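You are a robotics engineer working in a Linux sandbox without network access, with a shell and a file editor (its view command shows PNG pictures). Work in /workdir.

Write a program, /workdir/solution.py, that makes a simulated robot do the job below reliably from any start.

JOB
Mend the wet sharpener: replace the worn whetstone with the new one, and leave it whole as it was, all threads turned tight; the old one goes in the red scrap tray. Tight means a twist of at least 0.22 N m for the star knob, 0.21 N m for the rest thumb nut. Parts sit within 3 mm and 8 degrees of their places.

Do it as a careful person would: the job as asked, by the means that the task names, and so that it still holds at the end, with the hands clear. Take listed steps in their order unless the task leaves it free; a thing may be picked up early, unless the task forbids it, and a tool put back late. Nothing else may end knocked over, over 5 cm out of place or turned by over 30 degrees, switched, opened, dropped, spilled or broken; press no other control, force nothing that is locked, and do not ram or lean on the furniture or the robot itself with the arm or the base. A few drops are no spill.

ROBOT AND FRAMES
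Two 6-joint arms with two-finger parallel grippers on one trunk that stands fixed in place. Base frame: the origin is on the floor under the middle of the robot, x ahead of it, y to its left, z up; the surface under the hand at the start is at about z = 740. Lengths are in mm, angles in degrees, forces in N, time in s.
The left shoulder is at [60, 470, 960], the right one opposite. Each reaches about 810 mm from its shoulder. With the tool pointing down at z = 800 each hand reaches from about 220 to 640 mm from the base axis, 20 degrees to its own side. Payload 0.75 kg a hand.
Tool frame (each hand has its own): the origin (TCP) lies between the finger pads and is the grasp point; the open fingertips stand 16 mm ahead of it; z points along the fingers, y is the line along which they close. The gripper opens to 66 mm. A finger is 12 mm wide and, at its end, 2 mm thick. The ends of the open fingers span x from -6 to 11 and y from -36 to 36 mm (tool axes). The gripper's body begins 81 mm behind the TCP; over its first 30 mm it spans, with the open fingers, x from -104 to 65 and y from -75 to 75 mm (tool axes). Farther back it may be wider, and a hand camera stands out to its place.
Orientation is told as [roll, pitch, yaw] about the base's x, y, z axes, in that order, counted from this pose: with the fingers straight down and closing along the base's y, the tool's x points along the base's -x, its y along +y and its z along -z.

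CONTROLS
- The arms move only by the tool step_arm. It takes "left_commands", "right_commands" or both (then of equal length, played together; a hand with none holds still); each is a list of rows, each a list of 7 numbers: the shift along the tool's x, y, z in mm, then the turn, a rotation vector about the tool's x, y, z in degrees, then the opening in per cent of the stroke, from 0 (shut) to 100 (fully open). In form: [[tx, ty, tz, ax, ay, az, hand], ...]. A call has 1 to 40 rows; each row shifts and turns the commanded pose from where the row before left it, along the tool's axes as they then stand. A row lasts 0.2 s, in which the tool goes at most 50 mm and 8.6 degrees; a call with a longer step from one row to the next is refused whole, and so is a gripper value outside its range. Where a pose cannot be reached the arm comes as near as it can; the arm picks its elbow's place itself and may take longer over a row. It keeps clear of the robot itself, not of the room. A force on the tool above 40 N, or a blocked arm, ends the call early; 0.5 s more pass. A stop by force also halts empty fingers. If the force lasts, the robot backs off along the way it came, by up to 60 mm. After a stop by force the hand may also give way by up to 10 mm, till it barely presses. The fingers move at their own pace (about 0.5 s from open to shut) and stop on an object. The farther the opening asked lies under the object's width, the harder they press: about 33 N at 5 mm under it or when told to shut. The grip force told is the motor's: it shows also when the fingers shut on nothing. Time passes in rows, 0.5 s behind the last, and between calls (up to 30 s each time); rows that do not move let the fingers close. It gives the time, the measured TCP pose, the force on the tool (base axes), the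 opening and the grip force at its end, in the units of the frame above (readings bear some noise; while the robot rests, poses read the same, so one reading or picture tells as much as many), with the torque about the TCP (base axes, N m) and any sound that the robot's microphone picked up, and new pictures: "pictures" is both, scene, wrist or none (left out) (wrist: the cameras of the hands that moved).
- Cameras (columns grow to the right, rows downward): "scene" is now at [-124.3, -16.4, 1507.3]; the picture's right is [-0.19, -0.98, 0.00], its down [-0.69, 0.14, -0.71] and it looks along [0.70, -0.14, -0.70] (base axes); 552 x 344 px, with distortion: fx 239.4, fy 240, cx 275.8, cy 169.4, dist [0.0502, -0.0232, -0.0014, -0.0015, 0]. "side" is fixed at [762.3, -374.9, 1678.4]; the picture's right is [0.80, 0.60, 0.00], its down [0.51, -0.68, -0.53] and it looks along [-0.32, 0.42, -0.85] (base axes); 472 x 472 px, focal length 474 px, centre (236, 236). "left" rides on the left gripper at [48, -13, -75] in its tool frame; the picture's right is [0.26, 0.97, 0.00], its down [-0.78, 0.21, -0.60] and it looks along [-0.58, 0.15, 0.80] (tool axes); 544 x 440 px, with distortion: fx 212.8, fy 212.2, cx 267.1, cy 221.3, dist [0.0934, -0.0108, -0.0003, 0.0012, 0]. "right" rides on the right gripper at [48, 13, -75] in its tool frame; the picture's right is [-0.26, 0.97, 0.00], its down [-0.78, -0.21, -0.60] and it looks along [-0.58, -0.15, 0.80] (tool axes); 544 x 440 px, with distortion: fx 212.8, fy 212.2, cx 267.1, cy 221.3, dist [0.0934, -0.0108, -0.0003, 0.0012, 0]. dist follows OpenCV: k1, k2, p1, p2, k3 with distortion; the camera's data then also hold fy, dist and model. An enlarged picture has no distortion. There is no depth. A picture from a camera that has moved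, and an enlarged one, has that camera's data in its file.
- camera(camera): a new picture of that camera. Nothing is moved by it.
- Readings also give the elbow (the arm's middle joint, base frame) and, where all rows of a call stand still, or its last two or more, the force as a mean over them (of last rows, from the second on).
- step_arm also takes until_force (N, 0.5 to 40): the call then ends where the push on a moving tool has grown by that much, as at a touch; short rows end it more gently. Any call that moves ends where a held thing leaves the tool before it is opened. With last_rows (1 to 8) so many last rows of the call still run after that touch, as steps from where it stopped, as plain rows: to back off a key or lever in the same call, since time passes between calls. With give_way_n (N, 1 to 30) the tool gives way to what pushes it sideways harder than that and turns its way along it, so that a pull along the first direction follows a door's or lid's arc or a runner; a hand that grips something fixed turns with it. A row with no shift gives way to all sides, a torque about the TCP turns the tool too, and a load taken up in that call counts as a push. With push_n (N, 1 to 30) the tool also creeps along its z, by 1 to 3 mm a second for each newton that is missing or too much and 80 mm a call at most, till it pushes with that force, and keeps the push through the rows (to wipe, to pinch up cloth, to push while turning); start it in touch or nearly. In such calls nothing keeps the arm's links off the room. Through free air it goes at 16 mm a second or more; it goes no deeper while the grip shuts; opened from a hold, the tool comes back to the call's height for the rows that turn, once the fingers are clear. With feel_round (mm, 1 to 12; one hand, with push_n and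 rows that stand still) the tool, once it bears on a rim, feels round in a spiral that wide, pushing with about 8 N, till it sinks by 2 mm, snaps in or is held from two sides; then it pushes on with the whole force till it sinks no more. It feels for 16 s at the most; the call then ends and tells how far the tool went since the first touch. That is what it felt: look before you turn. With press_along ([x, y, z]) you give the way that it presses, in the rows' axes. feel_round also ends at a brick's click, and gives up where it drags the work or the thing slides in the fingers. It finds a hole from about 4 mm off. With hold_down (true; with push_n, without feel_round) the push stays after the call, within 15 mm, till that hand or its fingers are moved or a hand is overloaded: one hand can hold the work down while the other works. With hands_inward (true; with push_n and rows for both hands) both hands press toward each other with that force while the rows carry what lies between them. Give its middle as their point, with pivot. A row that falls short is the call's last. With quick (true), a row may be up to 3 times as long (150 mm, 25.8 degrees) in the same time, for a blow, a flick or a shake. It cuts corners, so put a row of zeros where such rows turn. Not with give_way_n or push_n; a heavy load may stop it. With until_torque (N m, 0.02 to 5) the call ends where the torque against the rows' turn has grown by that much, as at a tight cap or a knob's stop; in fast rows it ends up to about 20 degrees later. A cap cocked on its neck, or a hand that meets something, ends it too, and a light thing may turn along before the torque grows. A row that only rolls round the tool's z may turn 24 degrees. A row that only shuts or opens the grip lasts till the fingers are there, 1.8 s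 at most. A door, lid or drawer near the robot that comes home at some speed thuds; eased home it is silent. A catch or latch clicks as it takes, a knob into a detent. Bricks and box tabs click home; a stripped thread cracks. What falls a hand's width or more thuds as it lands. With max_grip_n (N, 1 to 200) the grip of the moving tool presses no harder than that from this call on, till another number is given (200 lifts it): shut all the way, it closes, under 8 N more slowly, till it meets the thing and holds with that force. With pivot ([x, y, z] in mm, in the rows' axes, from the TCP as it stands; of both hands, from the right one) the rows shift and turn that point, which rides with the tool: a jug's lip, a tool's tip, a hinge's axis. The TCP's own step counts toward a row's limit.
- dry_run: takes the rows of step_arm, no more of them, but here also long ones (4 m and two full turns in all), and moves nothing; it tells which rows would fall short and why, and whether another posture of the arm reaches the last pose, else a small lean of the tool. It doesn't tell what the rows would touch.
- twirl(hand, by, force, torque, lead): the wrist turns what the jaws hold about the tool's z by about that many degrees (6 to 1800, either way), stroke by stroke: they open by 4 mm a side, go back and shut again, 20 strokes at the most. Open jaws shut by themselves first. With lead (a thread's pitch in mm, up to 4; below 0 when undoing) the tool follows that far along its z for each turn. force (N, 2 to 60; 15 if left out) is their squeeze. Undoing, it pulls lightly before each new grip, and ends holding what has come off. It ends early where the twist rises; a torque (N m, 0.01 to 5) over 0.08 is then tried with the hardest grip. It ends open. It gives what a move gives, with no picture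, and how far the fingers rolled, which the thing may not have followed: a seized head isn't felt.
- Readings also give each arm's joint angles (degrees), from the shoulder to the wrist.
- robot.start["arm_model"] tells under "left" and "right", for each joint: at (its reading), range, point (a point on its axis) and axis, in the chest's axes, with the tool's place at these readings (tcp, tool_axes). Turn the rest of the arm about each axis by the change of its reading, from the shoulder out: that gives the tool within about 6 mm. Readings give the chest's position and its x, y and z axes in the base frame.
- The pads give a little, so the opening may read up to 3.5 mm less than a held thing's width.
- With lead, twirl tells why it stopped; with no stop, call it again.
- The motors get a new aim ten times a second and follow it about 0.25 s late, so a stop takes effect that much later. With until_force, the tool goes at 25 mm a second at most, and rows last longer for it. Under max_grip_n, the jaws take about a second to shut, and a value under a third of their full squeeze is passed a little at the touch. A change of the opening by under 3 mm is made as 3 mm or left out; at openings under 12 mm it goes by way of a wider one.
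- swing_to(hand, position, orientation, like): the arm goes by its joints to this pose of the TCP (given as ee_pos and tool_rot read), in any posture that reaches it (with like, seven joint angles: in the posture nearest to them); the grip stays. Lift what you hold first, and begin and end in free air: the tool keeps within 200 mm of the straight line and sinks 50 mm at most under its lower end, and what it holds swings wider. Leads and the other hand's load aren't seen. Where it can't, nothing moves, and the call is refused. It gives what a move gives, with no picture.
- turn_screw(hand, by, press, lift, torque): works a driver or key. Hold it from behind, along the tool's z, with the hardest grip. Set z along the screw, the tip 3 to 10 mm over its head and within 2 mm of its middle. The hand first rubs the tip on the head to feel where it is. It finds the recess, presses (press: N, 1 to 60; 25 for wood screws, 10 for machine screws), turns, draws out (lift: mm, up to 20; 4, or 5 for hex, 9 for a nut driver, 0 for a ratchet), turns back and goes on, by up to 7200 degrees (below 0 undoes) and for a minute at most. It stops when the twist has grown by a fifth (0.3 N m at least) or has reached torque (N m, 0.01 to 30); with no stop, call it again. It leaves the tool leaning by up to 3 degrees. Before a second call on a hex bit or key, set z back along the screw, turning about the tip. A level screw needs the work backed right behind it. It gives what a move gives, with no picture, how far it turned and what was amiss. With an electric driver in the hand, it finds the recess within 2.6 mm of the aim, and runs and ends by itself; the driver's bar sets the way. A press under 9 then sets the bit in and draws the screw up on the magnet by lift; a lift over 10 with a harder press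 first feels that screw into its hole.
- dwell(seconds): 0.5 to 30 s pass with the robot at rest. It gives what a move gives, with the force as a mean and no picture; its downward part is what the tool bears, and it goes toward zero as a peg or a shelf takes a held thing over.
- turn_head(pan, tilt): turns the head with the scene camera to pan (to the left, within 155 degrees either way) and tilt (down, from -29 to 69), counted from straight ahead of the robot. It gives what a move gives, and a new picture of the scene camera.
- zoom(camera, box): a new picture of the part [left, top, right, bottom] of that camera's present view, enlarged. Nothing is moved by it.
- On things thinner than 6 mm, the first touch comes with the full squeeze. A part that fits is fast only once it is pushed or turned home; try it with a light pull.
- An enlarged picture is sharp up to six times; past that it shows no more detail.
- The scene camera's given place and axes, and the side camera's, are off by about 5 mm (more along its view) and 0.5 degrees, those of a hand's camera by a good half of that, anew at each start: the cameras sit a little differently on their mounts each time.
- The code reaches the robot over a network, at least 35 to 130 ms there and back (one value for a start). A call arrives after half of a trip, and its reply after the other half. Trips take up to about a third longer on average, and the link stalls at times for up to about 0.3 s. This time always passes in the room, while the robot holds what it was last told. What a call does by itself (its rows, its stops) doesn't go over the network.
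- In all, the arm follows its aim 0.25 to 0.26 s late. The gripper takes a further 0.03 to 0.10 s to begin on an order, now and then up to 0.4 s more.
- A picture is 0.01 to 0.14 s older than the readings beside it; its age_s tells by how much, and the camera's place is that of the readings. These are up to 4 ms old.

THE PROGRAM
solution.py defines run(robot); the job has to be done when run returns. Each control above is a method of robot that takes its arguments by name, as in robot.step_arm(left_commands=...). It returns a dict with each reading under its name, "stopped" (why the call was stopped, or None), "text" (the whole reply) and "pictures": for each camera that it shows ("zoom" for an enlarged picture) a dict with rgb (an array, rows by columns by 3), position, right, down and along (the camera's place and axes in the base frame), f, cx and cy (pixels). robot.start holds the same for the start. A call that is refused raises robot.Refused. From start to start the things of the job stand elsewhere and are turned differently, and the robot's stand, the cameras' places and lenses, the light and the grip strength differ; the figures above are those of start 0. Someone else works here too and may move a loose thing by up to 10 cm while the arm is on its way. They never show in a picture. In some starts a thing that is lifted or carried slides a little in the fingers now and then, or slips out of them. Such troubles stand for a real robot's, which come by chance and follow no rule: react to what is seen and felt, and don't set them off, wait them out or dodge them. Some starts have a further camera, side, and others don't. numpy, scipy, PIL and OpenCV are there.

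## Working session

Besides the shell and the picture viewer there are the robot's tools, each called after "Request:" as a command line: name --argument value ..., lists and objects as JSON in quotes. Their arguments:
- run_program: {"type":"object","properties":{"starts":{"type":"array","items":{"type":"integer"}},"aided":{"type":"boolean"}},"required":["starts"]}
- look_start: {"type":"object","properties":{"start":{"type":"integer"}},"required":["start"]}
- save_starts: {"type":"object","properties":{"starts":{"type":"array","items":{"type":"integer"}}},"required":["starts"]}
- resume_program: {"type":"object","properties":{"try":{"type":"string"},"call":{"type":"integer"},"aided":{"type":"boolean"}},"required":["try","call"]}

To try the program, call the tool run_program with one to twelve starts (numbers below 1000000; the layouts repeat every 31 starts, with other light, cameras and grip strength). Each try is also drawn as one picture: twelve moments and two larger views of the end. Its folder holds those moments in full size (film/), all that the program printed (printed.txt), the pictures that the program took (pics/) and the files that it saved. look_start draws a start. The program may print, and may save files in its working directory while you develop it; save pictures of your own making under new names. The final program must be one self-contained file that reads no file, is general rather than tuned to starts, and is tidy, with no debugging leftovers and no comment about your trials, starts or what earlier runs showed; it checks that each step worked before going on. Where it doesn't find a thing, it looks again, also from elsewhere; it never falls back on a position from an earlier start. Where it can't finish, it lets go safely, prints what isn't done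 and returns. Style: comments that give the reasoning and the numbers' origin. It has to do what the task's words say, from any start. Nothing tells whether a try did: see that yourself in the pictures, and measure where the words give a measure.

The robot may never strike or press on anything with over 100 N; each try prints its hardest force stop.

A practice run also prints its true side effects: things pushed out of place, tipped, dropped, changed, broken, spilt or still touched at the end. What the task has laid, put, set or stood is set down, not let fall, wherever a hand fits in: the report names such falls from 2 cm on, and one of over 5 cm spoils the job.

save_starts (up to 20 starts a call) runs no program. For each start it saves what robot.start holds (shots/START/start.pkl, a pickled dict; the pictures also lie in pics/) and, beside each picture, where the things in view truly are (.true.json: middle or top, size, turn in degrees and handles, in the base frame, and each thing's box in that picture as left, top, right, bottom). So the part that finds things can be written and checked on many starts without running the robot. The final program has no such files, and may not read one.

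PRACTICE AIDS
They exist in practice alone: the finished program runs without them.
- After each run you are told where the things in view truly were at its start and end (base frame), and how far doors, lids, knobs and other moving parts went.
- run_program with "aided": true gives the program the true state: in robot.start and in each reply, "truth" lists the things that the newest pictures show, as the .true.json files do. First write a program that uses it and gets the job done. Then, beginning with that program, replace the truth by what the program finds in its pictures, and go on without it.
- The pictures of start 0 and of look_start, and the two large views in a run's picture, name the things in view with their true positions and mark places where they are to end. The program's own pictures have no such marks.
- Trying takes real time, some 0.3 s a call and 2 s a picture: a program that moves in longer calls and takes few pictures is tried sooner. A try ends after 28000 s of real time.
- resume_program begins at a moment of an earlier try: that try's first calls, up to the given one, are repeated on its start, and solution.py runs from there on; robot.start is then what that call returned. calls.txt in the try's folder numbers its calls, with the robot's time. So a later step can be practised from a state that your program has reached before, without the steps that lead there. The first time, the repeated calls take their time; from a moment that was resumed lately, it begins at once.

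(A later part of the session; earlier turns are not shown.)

```bash
cd /workdir; cat dev/hooks.py; cat dev/opt.py; ls dev t; cat t/common.py; cat t/loc.py; cat t/held.py
```

```text
# ================= DEBUG HOOKS
import pickle as _pk, time as _time, traceback as _tb, io as _io
np.set_printoptions(precision=2, suppress=True, linewidth=220)
RESUME=None; UNTIL=None; VERB=0
class D: calls=0; log=[]; truth=[]; origin=None; job=None; pic=None; t=0; last=None; fits=[]
_dbg=open('dbg.txt','w'); _print=print
def say(*a): _print(f'{D.calls:4d}',*[np.round(x,2) if isinstance(x,(np.ndarray,float)) else x for x in a],flush=True,file=_dbg)
def print(*a): _print(D.calls,*a,flush=True); say('!!!',*a)
class Spy:
    def __init__(s,robot): s._r=robot; s.start=robot.start; s.Refused=robot.Refused
    def __getattr__(s,name):
        def call(**kw):
            r=getattr(s._r,name)(**kw); D.calls+=1; D.t=r.get('time_s',D.t); D.last=r
            if r.get('pictures'):
                D.truth=r.get('truth') or []; D.pic=list(r['pictures'].values())[0]
            if r['stopped']: say('STOPPED',r['stopped'])
            odd=[l for l in r['text'].split('\n') if l and 'joints allow' not in l and not l.startswith(('left_','right_','chest','head','time_s','truth','stops so far','stopped'))]
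            if odd and name=='step_arm' and not r.get('pictures'): say('TEXT',' | '.join(odd)[:300])
            return r
        return call
NAMES={'drip feeder':'drip feeder','left thumb nut':'rest thumb nut','right thumb nut':'rest thumb nut','tool rest':'tool rest','star knob':'star knob','stone flange':'stone flange','worn stone':'worn whetstone','new stone':'new whetstone','scrap tray':'red scrap tray'}
def vs_truth(part,pose):
    if D.origin is None: return ''
    c=apply(pose,(-22 if 'feeder' in part.name else 0,0,part.height/2))
    T=[t for t in D.truth if t['name']==NAMES[part.name] and 'centre' in t]
    if not T: return 'no truth'
    t=min(T,key=lambda t:length(t['centre']-D.origin-c))
    e=c-(t['centre']-D.origin)
    return f"err {e.round(1)} yaw {heading(pose[:,0]):.1f}/{t['yaw']+90} tilt {tilt(pose):.1f}/{t['tilt']}"+(' BAD' if length(e)>4 else '')
def wrap(cls,name):
    def deco(f):
        old=getattr(cls,name); setattr(cls,name,lambda *a,**k:f(old,*a,**k))
    return deco
_match=match
def match(*a,**k):
    m=_match(*a,**k); D.fits.append(m); return m
def keep(kind,view,hand=None):
    b=D.job.bench; pic=dict(D.pic); buf=_io.BytesIO()
    pic['rgb']=cv2.imencode('.png',pic['rgb'])[1]
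    D.log.append(dict(call=D.calls,kind=kind,pic=pic,pose=view.pose.copy(),truth=D.truth,origin=D.origin,parts={p.name:(p.pose,p.untouched) for p in b.parts},
        **(dict(tool=hand.tool,gap=hand.drive.gap,held=hand.held and hand.held.name,inhand=hand.inhand,side=hand.drive.side,q=hand.drive.q) if hand else {})))
@wrap(Hand,'look')
def _(old,h):
    was=h.camera(h.errors); knew=h.knows_fingers; v=old(h); m=D.fits[-1]
    if not knew: say('  fingers',D.fits[-2].share,D.fits[-2].count,h.errors[6:12])
    say('  look',h.drive.side[0],float(m.share),m.count,'innov',offset(m.move,np.eye(4),apply(h.tool,h.point)),'at',apply(h.tool,h.point).round(0)); keep('look',v,h); return v
@wrap(Hand,'see_held')
def _(old,h,v):
    was=h.inhand; g=h.gripped
    try: old(h,v)
    finally:
        m=D.fits[-1]; say('  held',h.held.name,float(m.share),m.count,offset(h.inhand,was),'SLID' if h.gripped is not g else '',vs_truth(h.held,h.tool@h.inhand)); D.log[-1]['inhand2']=h.inhand
@wrap(Bench,'overview')
def _(old,b,*a):
    v=old(b,*a); keep('zoom',v); return v
_accept=Bench.accept
def _acc(part,pose,found,*a):
    was=part.pose; ok=_accept(part,pose,found,*a)
    say('  seen' if ok else '  UNSEEN',part.name,float(found.share),found.count,pose[:3,3],vs_truth(part,pose)); D.log[-1].setdefault('seen',[]).append((part.name,pose,ok)); return ok
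Bench.accept=staticmethod(_acc)
@wrap(Hand,'settle')
def _(old,h,goal,tol):
    n=D.calls; first=h.miss(goal)
    try: old(h,goal,tol)
    finally:
        if D.calls>n and (VERB or tol!=1.0 or D.calls>n+3): say('  settle',D.calls-n,'tol',tol,first[:3],'->',h.miss(goal))
@wrap(Hand,'slide')
def _(old,h,line,a,b,step):
    out=[]; ok=True; zs=spaced(a,b,step); z=a
    for z0,z in zip(zs,zs[1:]):
        ok=old(h,line,z0,z,99); e=h.miss(up(line,z)); out.append(f'{z:.0f}:({e[0]:.1f},{e[1]:.1f},{e[2]:.1f})')
        if not ok: break
    say('  slide',ok,*out,'rot',h.miss(up(line,z))[3:],'F',h.drive.reply[h.drive.side+'_wrist_force']); return ok
@wrap(Hand,'travel')
def _(old,h,goal):
    old(h,goal); say('  travel',goal[:3,3].round(0),'tilt',round(tilt(goal)),'yaw',round(heading(-goal[:,0])),'miss',h.miss(goal),'bias',h.drive.bias,'play',h.drive.extra_play)
@wrap(Hand,'take')
def _(old,h,part,g):
    old(h,part,g); say('  took',part.name,h.drive.gap,h.drive.reply[h.drive.side+'_grasp_force'],h.inhand[:3,3])
@wrap(Drive,'roll')
def _(old,d,angle,step=24,**k):
    r=old(d,angle,step,**k)
    if abs(angle)<10 or r: say('   roll',angle,'q5',d.q[5],'twist',float(d.twist),'gap',d.gap)
    return r
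@wrap(Drive,'follow')
def _(old,d,path,free=True,**k):
    q0=d.q; old(d,path,free,**k); D.moves.append((D.calls,d.side,q0,path[-1],d.q,free,d.weight,d.load_point,d.bias.copy(),d.extra_play.copy(),d.arm.joints(d.command),len(path)))
D.moves=[]
def snapshot(job):
    b=job.bench
    return dict(calls=D.calls,origin=D.origin,start=D.start,hand=job.hands.index(job.hand) if job.hand else None,bench={k:getattr(b,k) for k in('robot_base','head_base')},
      scene=b.scene and {k:v for k,v in b.scene.__dict__.items() if k!='lab'},parts=[(p.pose,p.untouched) for p in b.parts],
      hands=[({k:v for k,v in h.__dict__.items() if k not in('drive','bench','arm','held')},{k:v for k,v in h.drive.__dict__.items() if k not in('robot','arm','reply')}) for h in job.hands])
def restore(job,s):
    b=job.bench; b.__dict__.update(s['bench']); b.scene=View.__new__(View); b.scene.__dict__.update(s['scene'])
    for p,(pose,u) in zip(b.parts,s['parts']): p.pose,p.untouched=pose,u
    for h,(a,d) in zip(job.hands,s['hands']): h.__dict__.update(a); h.drive.__dict__.update(d)
    job.hand=None if s['hand'] is None else job.hands[s['hand']]; D.calls=s['calls']; D.origin=s['origin']
class Halt(Exception): pass
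@wrap(Job,'steps')
def _(old,job):
    D.job=job; steps=list(old(job)); D.index={s[0]:i for i,s in enumerate(steps)}
    if RESUME: restore(job,D.saved); steps=steps[D.saved['step']:]
    return steps
@wrap(Job,'persist')
def _(old,job,words,*a):
    i=D.index.get(words)
    if i is not None:
        _pk.dump({**snapshot(job),'step':i},open(f'ck{i}.pkl','wb'))
        if UNTIL is not None and i>=UNTIL: raise Halt
    say('=====',i,words,'t',D.t,'wall',round(_time.time()-D.t0),'cpu',round(_time.process_time())); return old(job,words,*a)
_run=run
def run(robot):
    D.t0=_time.time(); spy=Spy(robot)
    if RESUME: D.saved=_pk.load(open('/workdir/runs/'+RESUME,'rb')); spy.start=D.saved['start']
    D.start={k:v for k,v in spy.start.items() if k!='truth'}; D.start['pictures']={k:{**p,'rgb':p['rgb'][:8,:8]} for k,p in spy.start['pictures'].items()}
    for t in ([] if RESUME else robot.start.get('truth') or []):
        if t['name']=='wet sharpener': D.origin=np.array([t['centre'][0]-25,t['centre'][1],752.])
    try: (globals().get('EXPERIMENT') or _run)(spy)
    except Halt: pass
    except Exception: print(_tb.format_exc())
    print('END t',D.t,'wall',round(_time.time()-D.t0),'cpu',round(_time.process_time())); _pk.dump(D.log,open('log.pkl','wb')); _pk.dump(D.moves,open('moves.pkl','wb'))
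UNTIL=None; VERB=0
dev:
D.pkl
F.pkl
F2.pkl
arm1.py
ba.py
base0.py
e1.py
e10.py
e11.py
e2.py
e3.py
e4.py
e5.py
e6.py
e7.py
e8.py
e9.py
fing0.py
fit0.pkl
fit1.pkl
hooks.py
kin.py
model0.py
old_solution.py
opt.py
state_knob.pkl
state_knob2.pkl
state_nut.pkl
state_nut10.pkl
state_nut11.pkl
state_nut2.pkl
state_nut3.pkl
state_nut4.pkl
state_nut5.pkl
state_nut6.pkl
state_nut7.pkl
state_nut8.pkl
state_nut9.pkl
state_rest.pkl
state_stone.pkl
state_stone2.pkl
state_stone3.pkl
t1.py
t2.py
t3.py
t4.py
t5.py
t6.py
t7.py
t8.py
vis0.py
vis1.py
x1.py
x2.py

t:
a.py
common.py
false.py
held.py
inhand.py
load.py
loc.py
mask.py
moved.py
moves.py
plan.py
reach.py
reach2.py
replay.py
replay2.py
resid.py
rest.py
scene.py
show.py
sub.py
sweep.py
import sys,pickle,json,time,glob,os
sys.dont_write_bytecode=True
exec(''.join(open(f).read() for f in sorted(glob.glob('/workdir/src/[1-8]_*.py'))))
from PIL import Image,ImageDraw
np.set_printoptions(precision=2,suppress=True,linewidth=200)
def draw(rgb,view,bodies,others=(),zoom=2,col=(255,0,255),im=None):
    if im is None: im=cv2.resize(rgb,None,fx=zoom,fy=zoom,interpolation=cv2.INTER_CUBIC)
    o=Outline(view,bodies,list(others),spacing=3)
    for u,t in zip(o.pixels,o.tones):
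        q=np.round((u+.5)*zoom-.5).astype(int); im[max(q[1],0):q[1]+max(1,int(zoom)//2+1),max(q[0],0):q[0]+max(1,int(zoom)//2+1)]=col if t.any() else (0,255,255)
    return im
def sheet(ims,cols,out='/workdir/v/a.png',labels=None):
    w=max(i.shape[1] for i in ims);h=max(i.shape[0] for i in ims); W=Image.new('RGB',(w*cols,h*((len(ims)+cols-1)//cols)))
    for k,i in enumerate(ims):
        i=Image.fromarray(i)
        if labels: ImageDraw.Draw(i).text((4,4),str(labels[k]),fill=(255,255,0))
        W.paste(i,(k%cols*w,k//cols*h))
    W.save(out)
def start(n):
    s=pickle.load(open(f'/workdir/shots/{n}/start.pkl','rb')); T=json.load(open(f'/workdir/shots/{n}/pics/000_side.true.json'))['things']
    c=[t for t in T if t['name']=='stone flange'][0]['centre']; return s,np.array([c[0],c[1],752.])
class Fake:
    Refused=KeyError
    def __init__(s,start): s.start=start
def load(run):
    L=pickle.load(open(f'/workdir/runs/{run}/log.pkl','rb'))
    if run=='030_start37': L=[e for e in L if e['call']<787]
    for e in L: e['pic']['rgb']=cv2.imdecode(e['pic']['rgb'],1)
    return L
def scene_of(e):
    """bench, view and riders as they were at a log entry"""
    b=Bench(None)
    for p in b.parts: p.pose,p.untouched=e['parts'][p.name]
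    v=View(e['pic']); v.pose=e['pose']; P={p.name:p for p in b.parts}; riders=[]
    if 'tool' in e:
        riders=[fingers(e['gap']).moved(e['tool'])]
        if e['held']: riders.append(Body(P[e['held']].shapes,e['tool']@e.get('inhand2',e['inhand'])))
    return b,v,P,riders
def job_at(run,step):
    s=pickle.load(open(f'/workdir/runs/{run}/ck{step}.pkl','rb')); job=Job(Fake(s['start'])); b=job.bench
    b.__dict__.update(s['bench']); b.scene=View.__new__(View); b.scene.__dict__.update(s['scene'])
    for p,(pose,u) in zip(b.parts,s['parts']): p.pose,p.untouched=pose,u
    for h,(a,d) in zip(job.hands,s['hands']): h.__dict__.update(a); h.drive.__dict__.update(d)
    job.hand=None if s['hand'] is None else job.hands[s['hand']]; return job
# offline locate / see_held against truth on logged looks.  loc.py [name filter] runs...
exec(open('/workdir/t/inhand.py').read().split("if __name__")[0])
from collections import defaultdict
def cases(runs,filt):
    for run in runs:
        for e in load(run):
            if e['kind']!='look' or not e['truth']: continue
            for name in dict.fromkeys(s[0] for s in e.get('seen',[])):
                if filt in name: yield run,e,name
def evaluate(runs,filt,verbose=True,cache={}):
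    key=(tuple(runs),filt)
    if key not in cache: cache[key]=list(cases(runs,filt))
    R=defaultdict(list); rng=np.random.default_rng(1)
    for run,e,name in cache[key]:
        b,v,Q,riders=scene_of(e); p=Q[name]
        if e['held']: continue
        c,t=truth(e,p,p.pose)
        if c is None or t['tilt']>3: continue
        d=c-apply(p.pose,centre(p))
        if length(d)>12: continue
        p.pose=upright(at(*(d+rng.normal(0,1,3)))@p.pose)
        if p.period==72: p.pose=at(*p.pose[:3,3],t['yaw']+90-90+rng.normal(0,5))
        kind=name.replace('left ','').replace('right ','')+(' seat' if p.guided(p.pose) else ' stand')
        got=[]; old=Bench.accept
        def acc(part,pose,found,*a): got.append(found); return old(part,pose,found,*a)
        b.accept=acc; ok=b.locate(v,p,riders); err=apply(p.pose,centre(p))-c
        R[kind].append((*(err@e['tool'][:3,:3]),ok,got[-1].share,tilt(p.pose)))
        if verbose and (not ok or length(err)>2.3): print('   ',run,e['call'],name,ok,[(round(g.share,2),int(g.count)) for g in got],err.round(1))
    for k,r in sorted(R.items()):
        r=np.array(r,float); g=r[r[:,3]>0]
        print(f"{k:20s} n {len(r):3d} fail {len(r)-len(g)} mean {g[:,:3].mean(0)} sd {g[:,:3].std(0)} max {np.abs(g[:,:3]).max(0).round(1)} share min {r[:,4].min():.2f} med {np.median(r[:,4]):.2f} tilt {g[:,5].max():.1f}")
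RUNS=[os.path.basename(r) for r in sorted(glob.glob('/workdir/runs/02[789]_*')+glob.glob('/workdir/runs/0[3-9]?_*'))]
if __name__=='__main__': evaluate(sys.argv[2:] or RUNS,sys.argv[1])
# offline see_held against truth
exec(open('/workdir/t/loc.py').read().split("\nif __name__")[0])
def held_cases(runs,cache={}):
    if tuple(runs) not in cache:
        out=[]
        for run in runs:
            first=None
            for e in load(run):
                if not e.get('held'): first=None; continue
                if first is None: first=e['inhand']
                if e['truth']: out.append((run,e,first))
        cache[tuple(runs)]=out
    return cache[tuple(runs)]
class FakeHand(Hand):
    def __init__(s,e,p,grip):
        s.e=e; s.held=p; s.gripped=s.inhand=grip; s.drive=type('D',(),dict(gap=e['gap']))
    tool=property(lambda s:s.e['tool'])
def held_eval(runs,filt='',verbose=True,slide=0):
    R=defaultdict(list); Q={p.name:p for p in Bench(None).parts}; last=None
    for run,e,first in held_cases(runs):
        p=Q[e['held']]
        if filt not in p.name: continue
        c,t=truth(e,p,e['tool']@first)
        if c is None or t['tilt']>4: continue
        g=first.copy(); g[1,3]=np.sign(g[1,3])*44.3 if 'n stone' in p.name or 'w stone' in p.name else 0
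        g=inverse(e['tool'])@up(e['tool']@g,slide)
        h=FakeHand(e,p,g); v=View(e['pic']); v.pose=e['pose']
        got=[]; global fit; old=fit
        def fit(*a,**k): r=old(*a,**k); got.append(round(float(r[1].share),2)); return r
        try: Hand.see_held(h,v)
        except Trouble: continue
        finally: fit=old
        err=(e['tool']@h.inhand)[:3,:3]@centre(p)+(e['tool']@h.inhand)[:3,3]-c
        R[p.name.replace('left ','').replace('right ','')].append((*(err@e['tool'][:3,:3]),tilt(e['tool']@h.inhand)-t['tilt'],max(got),h.gripped is not g))
        if verbose and (length(err[:2])>1.3 or abs(err[2])>2 or (h.gripped is not g)!=bool(slide) or max(got)<0.55): print('   ',run,e['call'],p.name,got,(err@e['tool'][:3,:3]).round(1),'SLID' if h.gripped is not g else '')
    for k,r in R.items():
        r=np.array(r,float); print(f'{k:14s} n {len(r)} mean {r[:,:4].mean(0)} sd {r[:,:4].std(0)} max {np.abs(r[:,:4]).max(0).round(1)} share min {r[:,4].min()} med {np.median(r[:,4]):.2f} slid {r[:,5].sum()}')
if __name__=='__main__':
    held_eval(RUNS,sys.argv[1]); print('slide 5'); held_eval(RUNS,sys.argv[1],False,5)
```

```bash
cd /workdir; cat t/sweep.py; cat t/plan.py; cat t/show.py; cat t/sub.py; ls runs | tail -40; df -h /workdir | tail -1
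```

```text
# the whole chain of plans for each layout, with the sharpener seen up to 10 mm off
exec(open('/workdir/t/common.py').read())
rng=np.random.default_rng(0); s0,_=start(0)
def chain(o):
    job=Job(Fake(s0)); job.hand=job.hands[1]; b=job.bench; b.robot_base=frame(place=-o); b.new.pose=at(85,275,12); b.tray.pose=at(70,-275); b.fixtures.append(Body([BATTENS],at(85,275))); out=[]
    def carry(part,places):
        c=job.plan(part,places)
        if c is None: out.append(f'({part.name}: relay)'); return False
        h,g=c; job.hand=h; g=g@at(*rng.normal(0,.7,3)); h.held=part; h.inhand=inverse(g); pr,place=job.best_place(h,part,g,places(h),job.reliefs(part)); h.held=None
        if place is None: out.append(f'{part.name}: NOPLACE'); return False
        s=max(length(h.wrist(up(part.pose@g,part.guided(part.pose)+6))),length(h.wrist(up(place@g,part.guided(place)+6))))
        if s>594 or pr>8: out.append(f"{part.name} {h.drive.side[0]} s{s:.0f} ${pr:.0f}")
        part.pose=at(*rng.normal(0,1,2))@place; part.untouched=False; return True
    def both(p,pl):
        if not carry(p,pl) and not (carry(p,job.stands(p)) and carry(p,pl)): out.append('FAIL '+p.name)
    for p in b.in_the_way:
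        if p.tight: p.pose=up(p.seat,LOOSE)
        both(p,job.stands(p))
    both(b.worn,lambda h:[(0,up(b.tray.pose,4)@s) for s in b.worn.spins])
    for p in [b.new,*b.in_the_way[::-1]]:
        both(p,lambda h:[(0,up(p.seat,LOOSE if p.tight else 0)@s) for s in p.spins]); p.pose=p.seat
    return out
for xy in eval(sys.argv[1]):
    for d in eval(sys.argv[2]):
        print(xy,d,chain(np.array([*xy,752.])+d),flush=True)
exec(open('/workdir/t/common.py').read())
rng=np.random.default_rng(0)
for n in map(int,sys.argv[1:]):
    s,o=start(n); job=Job(Fake(s)); job.hand=job.hands[1]; b=job.bench; b.robot_base=frame(place=-o); b.new.pose=at(85,275,12); b.tray.pose=at(70,-275); b.fixtures.append(Body([BATTENS],at(85,275))); out=[]; t0=time.time()
    def carry(part,places):
        c=job.plan(part,places)
        if c is None: out.append(f'{part.name}: NONE'); return False
        h,g=c; job.hand=h; g=g@at(*rng.normal(0,.7,3)); h.held=part; h.inhand=inverse(g); pr,place=job.best_place(h,part,g,places(h),job.reliefs(part)); h.held=None
        if place is None: out.append(f'{part.name}: NOPLACE'); return False
        out.append(f"{part.name} {h.drive.side[0]} p{tilt(g)*np.sign(g[2,0]):.0f} y{heading(-(part.pose@g)[:,0]):.0f}>{heading(-(place@g)[:,0]):.0f} s{length(h.wrist(part.pose@g)):.0f}>{length(h.wrist(place@g)):.0f} {place[:3,3].astype(int)} ${pr:.1f}")
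        part.pose=at(*rng.normal(0,1,2))@place; part.untouched=False; return True
    way=[b.feeder,*b.nuts,b.rest,b.knob,b.flange]
    for p in way:
        if p.tight: p.pose=up(p.seat,LOOSE)
        carry(p,job.stands(p))
    pl=lambda h:[(0,up(b.tray.pose,4)@s) for s in b.worn.spins]
    if not carry(b.worn,pl): carry(b.worn,job.stands(b.worn)); carry(b.worn,pl)
    for p in [b.new,*way[::-1]]:
        pl=lambda h:[(0,up(p.seat,LOOSE if p.tight else 0)@s) for s in p.spins]
        if not carry(p,pl): carry(p,job.stands(p)); carry(p,pl)
        p.pose=p.seat
    print(n,o,round(time.time()-t0)); print('   '+'\n   '.join(out))
# show.py RUN call... [--plain] [--zoom Z] [--crop x0,y0,x1,y1]
exec(open('/workdir/t/common.py').read())
import argparse
ap=argparse.ArgumentParser(); ap.add_argument('items',nargs='+'); ap.add_argument('--plain',action='store_true'); ap.add_argument('--zoom',type=float,default=1.5); ap.add_argument('--crop'); ap.add_argument('--cols',type=int,default=2)
a=ap.parse_args(); ims=[];labels=[]
for it in a.items:
    if 'start' in it: L={e['call']:e for e in load(it)}; run_=it; continue
    e=L[int(it)]; b,v,P,riders=scene_of(e); rgb=e['pic']['rgb']; z=a.zoom
    im=cv2.resize(rgb,None,fx=z,fy=z,interpolation=cv2.INTER_CUBIC)
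    if not a.plain:
        for name,pose,ok in e.get('seen',[]): P[name].pose=pose
        held=P.get(e.get('held'))
        im=draw(rgb,v,[SHARPENER,SPINDLE]+b.lying(held)+riders[1:],riders[:1],zoom=z,im=im)
    if a.crop: x0,y0,x1,y1=[int(z*int(c)) for c in a.crop.split(',')]; im=im[y0:y1,x0:x1]
    ims.append(np.ascontiguousarray(im)); labels.append(f'{run_} {it}')
sheet(ims,a.cols,labels=labels)
def sub(f,a,b,n=1):
    import glob
    f=glob.glob(f'/workdir/src/{f}_*.py')[0] if isinstance(f,int) else f
    s=open(f).read(); assert s.count(a)>=1,(f,a); assert n!=1 or s.count(a)==1,('many',f,a); open(f,'w').write(s.replace(a,b))
024_start5
025_start5
026_start0
026_start2
026_start5
027_start0
027_start2
027_start5
027_start7
028_start0
029_start1
029_start3
029_start4
029_start7
029_start8
029_start9
030_start32
030_start33
030_start36
030_start37
030_start41
030_start43
030_start44
030_start45
030_start47
030_start49
030_start51
030_start52
031_start53
031_start54
031_start55
031_start56
031_start57
031_start58
031_start59
031_start60
031_start61
031_start62
031_start63
031_start64
/dev/vda        252G  4.3G   77G   6% /
```

```bash
cd /workdir; export OMP_NUM_THREADS=1; (timeout 560 python t/loc.py "" > /tmp/loc.txt 2>&1 &) ; timeout 560 python t/held.py "" > /tmp/held.txt 2>&1; tail -40 /tmp/held.txt; sleep 5; tail -40 /tmp/loc.txt
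```

```text
    031_start59 43 drip feeder [0.94, 0.94] [ 0.6  1.6 -0.3] 
    031_start59 728 left thumb nut [0.55, 0.62, 0.57] [ 1.3  0.3 -0.3] 
    031_start59 927 drip feeder [0.93, 0.92] [-2.   2.   1.6] 
    031_start59 932 drip feeder [0.94, 0.94] [-2.2  2.3  1.6] 
    031_start59 942 drip feeder [0.95, 0.95] [-2.4  2.9  1.5] 
    031_start59 958 drip feeder [0.95, 0.95] [-2.2  2.6  0.7] 
    031_start59 970 drip feeder [0.96, 0.96] [-2.6  3.   1.2] 
    031_start59 979 drip feeder [0.97, 0.98] [-2.9  2.6  1.4] 
    031_start59 993 drip feeder [0.95, 0.95] [-2.8  2.9  1. ] 
    031_start59 1004 drip feeder [0.95, 0.95] [-3.4  2.7  0.5] 
    031_start59 1015 drip feeder [0.94, 0.94] [-2.2  3.5  0.9] 
    031_start60 44 drip feeder [0.95, 0.96] [ 0.7 -1.3 -1. ] 
    031_start60 128 left thumb nut [0.89, 0.89] [ 1.4 -0.6 -0.3] 
    031_start60 217 right thumb nut [0.85, 0.81] [ 0.7 -1.2 -0.4] 
    031_start60 444 stone flange [0.89] [-1.1 -0.2  1. ] SLID
    031_start60 446 stone flange [0.87] [-1.  -0.1  1.2] SLID
    031_start61 215 right thumb nut [0.84, 0.85] [ 1.5  0.9 -0.2] 
    031_start63 48 drip feeder [0.91] [-0.5  1.4  0.2] SLID
    031_start63 214 right thumb nut [0.92, 0.92] [ 1.3  0.6 -0.7] 
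    031_start63 241 tool rest [0.85, 0.85] [ 0.   1.3 -0.5] 
    031_start63 328 star knob [0.7] [ 0.4 -0.3  0.1] SLID
    031_start63 584 tool rest [0.84, 0.8] [ 0.5  0.6 -2.3] 
    031_start64 47 drip feeder [0.9] [-0.2  0.4  0.8] SLID
    031_start64 136 left thumb nut [0.87, 0.85] [ 2.3 -1.  -0.6] 
    031_start64 253 tool rest [0.85, 0.84] [-0.2 -2.5 -3.1] 
drip feeder    n 88 mean [-0.47  0.52  0.4   0.04] sd [0.88 0.99 0.7  0.49] max [3.4 3.5 2.5 2.1] share min 0.76 med 0.92 slid 2.0
thumb nut      n 166 mean [ 0.64 -0.14 -0.02  0.07] sd [0.78 0.51 0.79 0.63] max [2.8 2.  2.5 3.8] share min 0.56 med 0.79 slid 2.0
tool rest      n 88 mean [ 0.18  0.08 -0.49  0.22] sd [1.33 0.64 0.81 0.44] max [4.6 2.5 3.1 1. ] share min 0.72 med 0.84 slid 0.0
star knob      n 94 mean [ 0.2   0.08  0.62 -0.02] sd [0.39 0.36 0.51 0.54] max [1.6 1.1 2.2 1.9] share min 0.7 med 0.90 slid 2.0
stone flange   n 90 mean [-0.51 -0.06  0.43  0.17] sd [0.55 0.42 0.62 0.65] max [1.8 1.1 2.1 1.6] share min 0.57 med 0.80 slid 7.0
worn stone     n 31 mean [-0.03  0.57 -0.55  0.1 ] sd [0.35 0.41 0.48 0.3 ] max [0.7 1.3 1.4 0.6] share min 0.88 med 0.90 slid 1.0
new stone      n 78 mean [0.14 0.29 0.13 0.1 ] sd [0.54 0.36 0.51 0.72] max [1.3 1.1 1.3 1.8] share min 0.69 med 0.83 slid 3.0
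slide 5
drip feeder    n 88 mean [-0.45  0.52  0.37  0.04] sd [0.88 0.99 0.66 0.49] max [3.3 3.5 2.4 2.1] share min 0.79 med 0.92 slid 88.0
thumb nut      n 166 mean [ 0.73 -0.14 -0.23  0.06] sd [0.83 0.52 0.98 0.62] max [3.5 2.  4.9 3.8] share min 0.56 med 0.79 slid 164.0
tool rest      n 88 mean [ 0.18  0.08 -0.72  0.21] sd [1.31 0.67 0.9  0.42] max [4.6 2.5 3.7 1.2] share min 0.7 med 0.84 slid 87.0
star knob      n 94 mean [ 0.33  0.07  0.38 -0.  ] sd [0.42 0.36 0.55 0.51] max [1.8 1.1 2.1 1.6] share min 0.71 med 0.90 slid 92.0
stone flange   n 90 mean [-0.48 -0.06  0.3   0.19] sd [0.59 0.42 0.73 0.69] max [1.9 1.  2.4 1.7] share min 0.57 med 0.80 slid 89.0
worn stone     n 31 mean [-0.03  0.57 -0.55  0.1 ] sd [0.36 0.41 0.48 0.3 ] max [0.7 1.3 1.4 0.6] share min 0.87 med 0.90 slid 31.0
new stone      n 78 mean [0.29 0.27 0.08 0.1 ] sd [0.45 0.37 0.65 0.75] max [1.3 1.1 2.1 1.8] share min 0.65 med 0.83 slid 76.0
```

```bash
cd /workdir; export OMP_NUM_THREADS=1; sed -i "s#glob.glob('/workdir/src/\[1-8\]_\*.py')#glob.glob('/workdir/'+os.environ.get('SRC','src')+'/[1-8]_*.py')#" t/common.py; head -3 t/common.py; SRC=src_031 timeout 500 python t/held.py nut 2>&1 | tail -4; tail -40 /tmp/loc.txt
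```

```text
import sys,pickle,json,time,glob,os
sys.dont_write_bytecode=True
exec(''.join(open(f).read() for f in sorted(glob.glob('/workdir/'+os.environ.get('SRC','src')+'/[1-8]_*.py'))))
    031_start64 136 left thumb nut [0.82, 0.82] [ 1.8 -0.8 -0.3] 
thumb nut      n 166 mean [ 0.48 -0.16  0.04  0.08] sd [0.77 0.5  0.8  0.63] max [2.9 2.1 2.6 3.8] share min 0.52 med 0.78 slid 2.0
slide 5
thumb nut      n 166 mean [ 0.56 -0.16 -0.12  0.07] sd [0.83 0.5  1.14 0.63] max [3.6 2.  6.1 3.9] share min 0.48 med 0.77 slid 163.0
```

```bash
sleep 100; tail -60 /tmp/loc.txt; ps aux | grep loc.py | head
```

```text
agent     8648  0.0  0.0   7696  3128 ?        S    19:10   0:00 timeout 560 python t/loc.py
agent     8698  0.0  0.0   4320  2636 ?        S    19:14   0:00 grep loc.py
```

```bash
sleep 120; tail -60 /tmp/loc.txt; free -m
```

```text
               total        used        free      shared  buff/cache   available
Mem:            3984        1913        1946          13         366        2071
Swap:              0           0           0
```

```bash
cd /workdir; export OMP_NUM_THREADS=1; time timeout 280 python t/sweep.py "[(415,50),(465,-100),(415,0),(415,100),(415,-150),(465,-150),(365,50),(465,-50),(365,-100),(365,-50),(415,-100)]" "[(0,0,0)]"; tail -60 /tmp/loc.txt
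```

```text
(415, 50) (0, 0, 0) []
(465, -100) (0, 0, 0) ['right thumb nut r s479 $11']
(415, 0) (0, 0, 0) []
(415, 100) (0, 0, 0) []
(415, -150) (0, 0, 0) ['right thumb nut r s415 $11', 'new stone l s602 $16']
(465, -150) (0, 0, 0) ['right thumb nut r s453 $11', '(new stone: relay)']
(365, 50) (0, 0, 0) []
(465, -50) (0, 0, 0) []
(365, -100) (0, 0, 0) []
(365, -50) (0, 0, 0) []
(415, -100) (0, 0, 0) ['right thumb nut r s444 $11']
    029_start4 137 left thumb nut True [(np.float64(0.9), 56)] [-3.3  3.6 -1. ]
    029_start4 372 stone flange True [(np.float64(0.85), 103)] [-0.6  2.1 -1. ]
    029_start9 55 drip feeder True [(np.float64(1.0), 123)] [-2.5 -1.  -0.4]
    030_start32 390 new stone True [(np.float64(0.88), 203)] [-1.8  2.  -0.2]
    030_start33 25 drip feeder True [(np.float64(1.0), 107)] [ 0.1  0.1 -3. ]
    030_start33 958 drip feeder True [(np.float64(1.0), 105)] [-0.1  0.7 -2.9]
    030_start44 24 drip feeder True [(np.float64(1.0), 105)] [ 0.  -0.1 -2.5]
    030_start44 978 drip feeder True [(np.float64(1.0), 105)] [-0.9 -0.6 -2.1]
    030_start45 890 drip feeder True [(np.float64(0.92), 174)] [-1.3  1.7 -1.3]
    030_start47 574 tool rest True [(np.float64(0.98), 243)] [-2.  -2.   1.1]
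    030_start47 579 tool rest True [(np.float64(0.94), 265)] [-1.8 -2.2  1.1]
    030_start49 627 right thumb nut True [(np.float64(0.9), 53)] [ 0.2  2.9 -0. ]
    030_start49 632 right thumb nut True [(np.float64(0.91), 63)] [0.2 2.3 0.1]
    030_start51 224 tool rest True [(np.float64(0.82), 232)] [-0.1  0.   2.5]
    030_start51 678 left thumb nut True [(np.float64(0.85), 64)] [-1.9 -1.5  0.9]
    031_start57 23 drip feeder True [(np.float64(0.94), 100)] [ 0.   0.1 -2.4]
    031_start59 827 left thumb nut True [(np.float64(0.89), 55)] [-0.9 -3.8  3.5]
    031_start59 852 left thumb nut True [(np.float64(0.8), 49)] [-0.7 -4.1  3.6]
    031_start59 907 left thumb nut True [(np.float64(0.94), 61)] [-0.7 -4.9 -0.1]
    031_start59 910 drip feeder True [(np.float64(0.92), 89)] [-0.8 -2.4 -0.2]
    031_start59 1039 drip feeder True [(np.float64(0.91), 78)] [ 0.4 -1.4 -2.4]
    031_start61 419 new stone True [(np.float64(0.83), 196)] [-1.1  2.1  0.6]
    031_start64 23 drip feeder True [(np.float64(1.0), 102)] [ 0.   0.1 -2.6]
drip feeder seat     n  93 fail 0 mean [-0.5  -0.01  0.52] sd [0.63 0.3  0.71] max [2.1 1.5 2.3] share min 0.88 med 0.95 tilt 0.0
drip feeder stand    n  74 fail 0 mean [-0.4   0.13 -0.06] sd [0.81 0.73 0.43] max [2.4 1.8 1.9] share min 0.81 med 0.95 tilt 0.0
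new stone seat       n  28 fail 0 mean [0.52 0.25 0.19] sd [0.37 0.37 0.42] max [1.2 1.1 1. ] share min 0.79 med 0.89 tilt 0.0
new stone stand      n  73 fail 0 mean [ 0.58 -0.14 -0.21] sd [0.75 0.49 0.63] max [2.3 1.5 1.6] share min 0.74 med 0.90 tilt 0.0
star knob seat       n 214 fail 0 mean [ 0.01 -0.07  0.4 ] sd [0.19 0.18 0.41] max [0.8 0.8 1.4] share min 0.78 med 0.94 tilt 0.0
star knob stand      n 135 fail 0 mean [ 0.57 -0.17 -0.5 ] sd [0.31 0.41 0.14] max [1.3 0.9 0.8] share min 0.72 med 0.94 tilt 0.0
stone flange seat    n  94 fail 0 mean [-0.55 -0.07  0.59] sd [0.22 0.25 0.4 ] max [1.5 0.8 1.3] share min 0.69 med 0.93 tilt 0.0
stone flange stand   n  91 fail 0 mean [-0.24  0.07  0.55] sd [0.58 0.55 0.27] max [2.  1.7 1.1] share min 0.73 med 0.90 tilt 0.0
thumb nut seat       n 423 fail 0 mean [ 0.05 -0.06  0.07] sd [0.4  0.38 0.67] max [4.3 2.3 3.9] share min 0.56 med 0.89 tilt 0.0
thumb nut stand      n 164 fail 0 mean [ 0.33  0.06 -0.19] sd [0.84 0.68 0.25] max [4.7 2.4 0.9] share min 0.67 med 0.85 tilt 0.0
tool rest seat       n  92 fail 0 mean [-0.06 -0.03 -0.58] sd [0.26 0.24 0.62] max [1.2 0.8 2.5] share min 0.74 med 0.92 tilt 0.0
tool rest stand      n  82 fail 0 mean [-0.03  0.14 -0.95] sd [0.73 0.73 0.33] max [2.2 2.2 1.9] share min 0.88 med 0.95 tilt 0.0
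worn stone seat      n  68 fail 0 mean [ 0.08 -0.07 -0.14] sd [0.1  0.1  0.13] max [0.6 0.6 0.4] share min 0.94 med 0.96 tilt 0.0
worn stone stand     n  41 fail 0 mean [ 0.22  0.12 -0.18] sd [0.47 0.43 0.46] max [1.  1.1 1.7] share min 0.89 med 0.95 tilt 0.0
real	0m57.244s
user	0m56.924s
sys	0m0.227s
```

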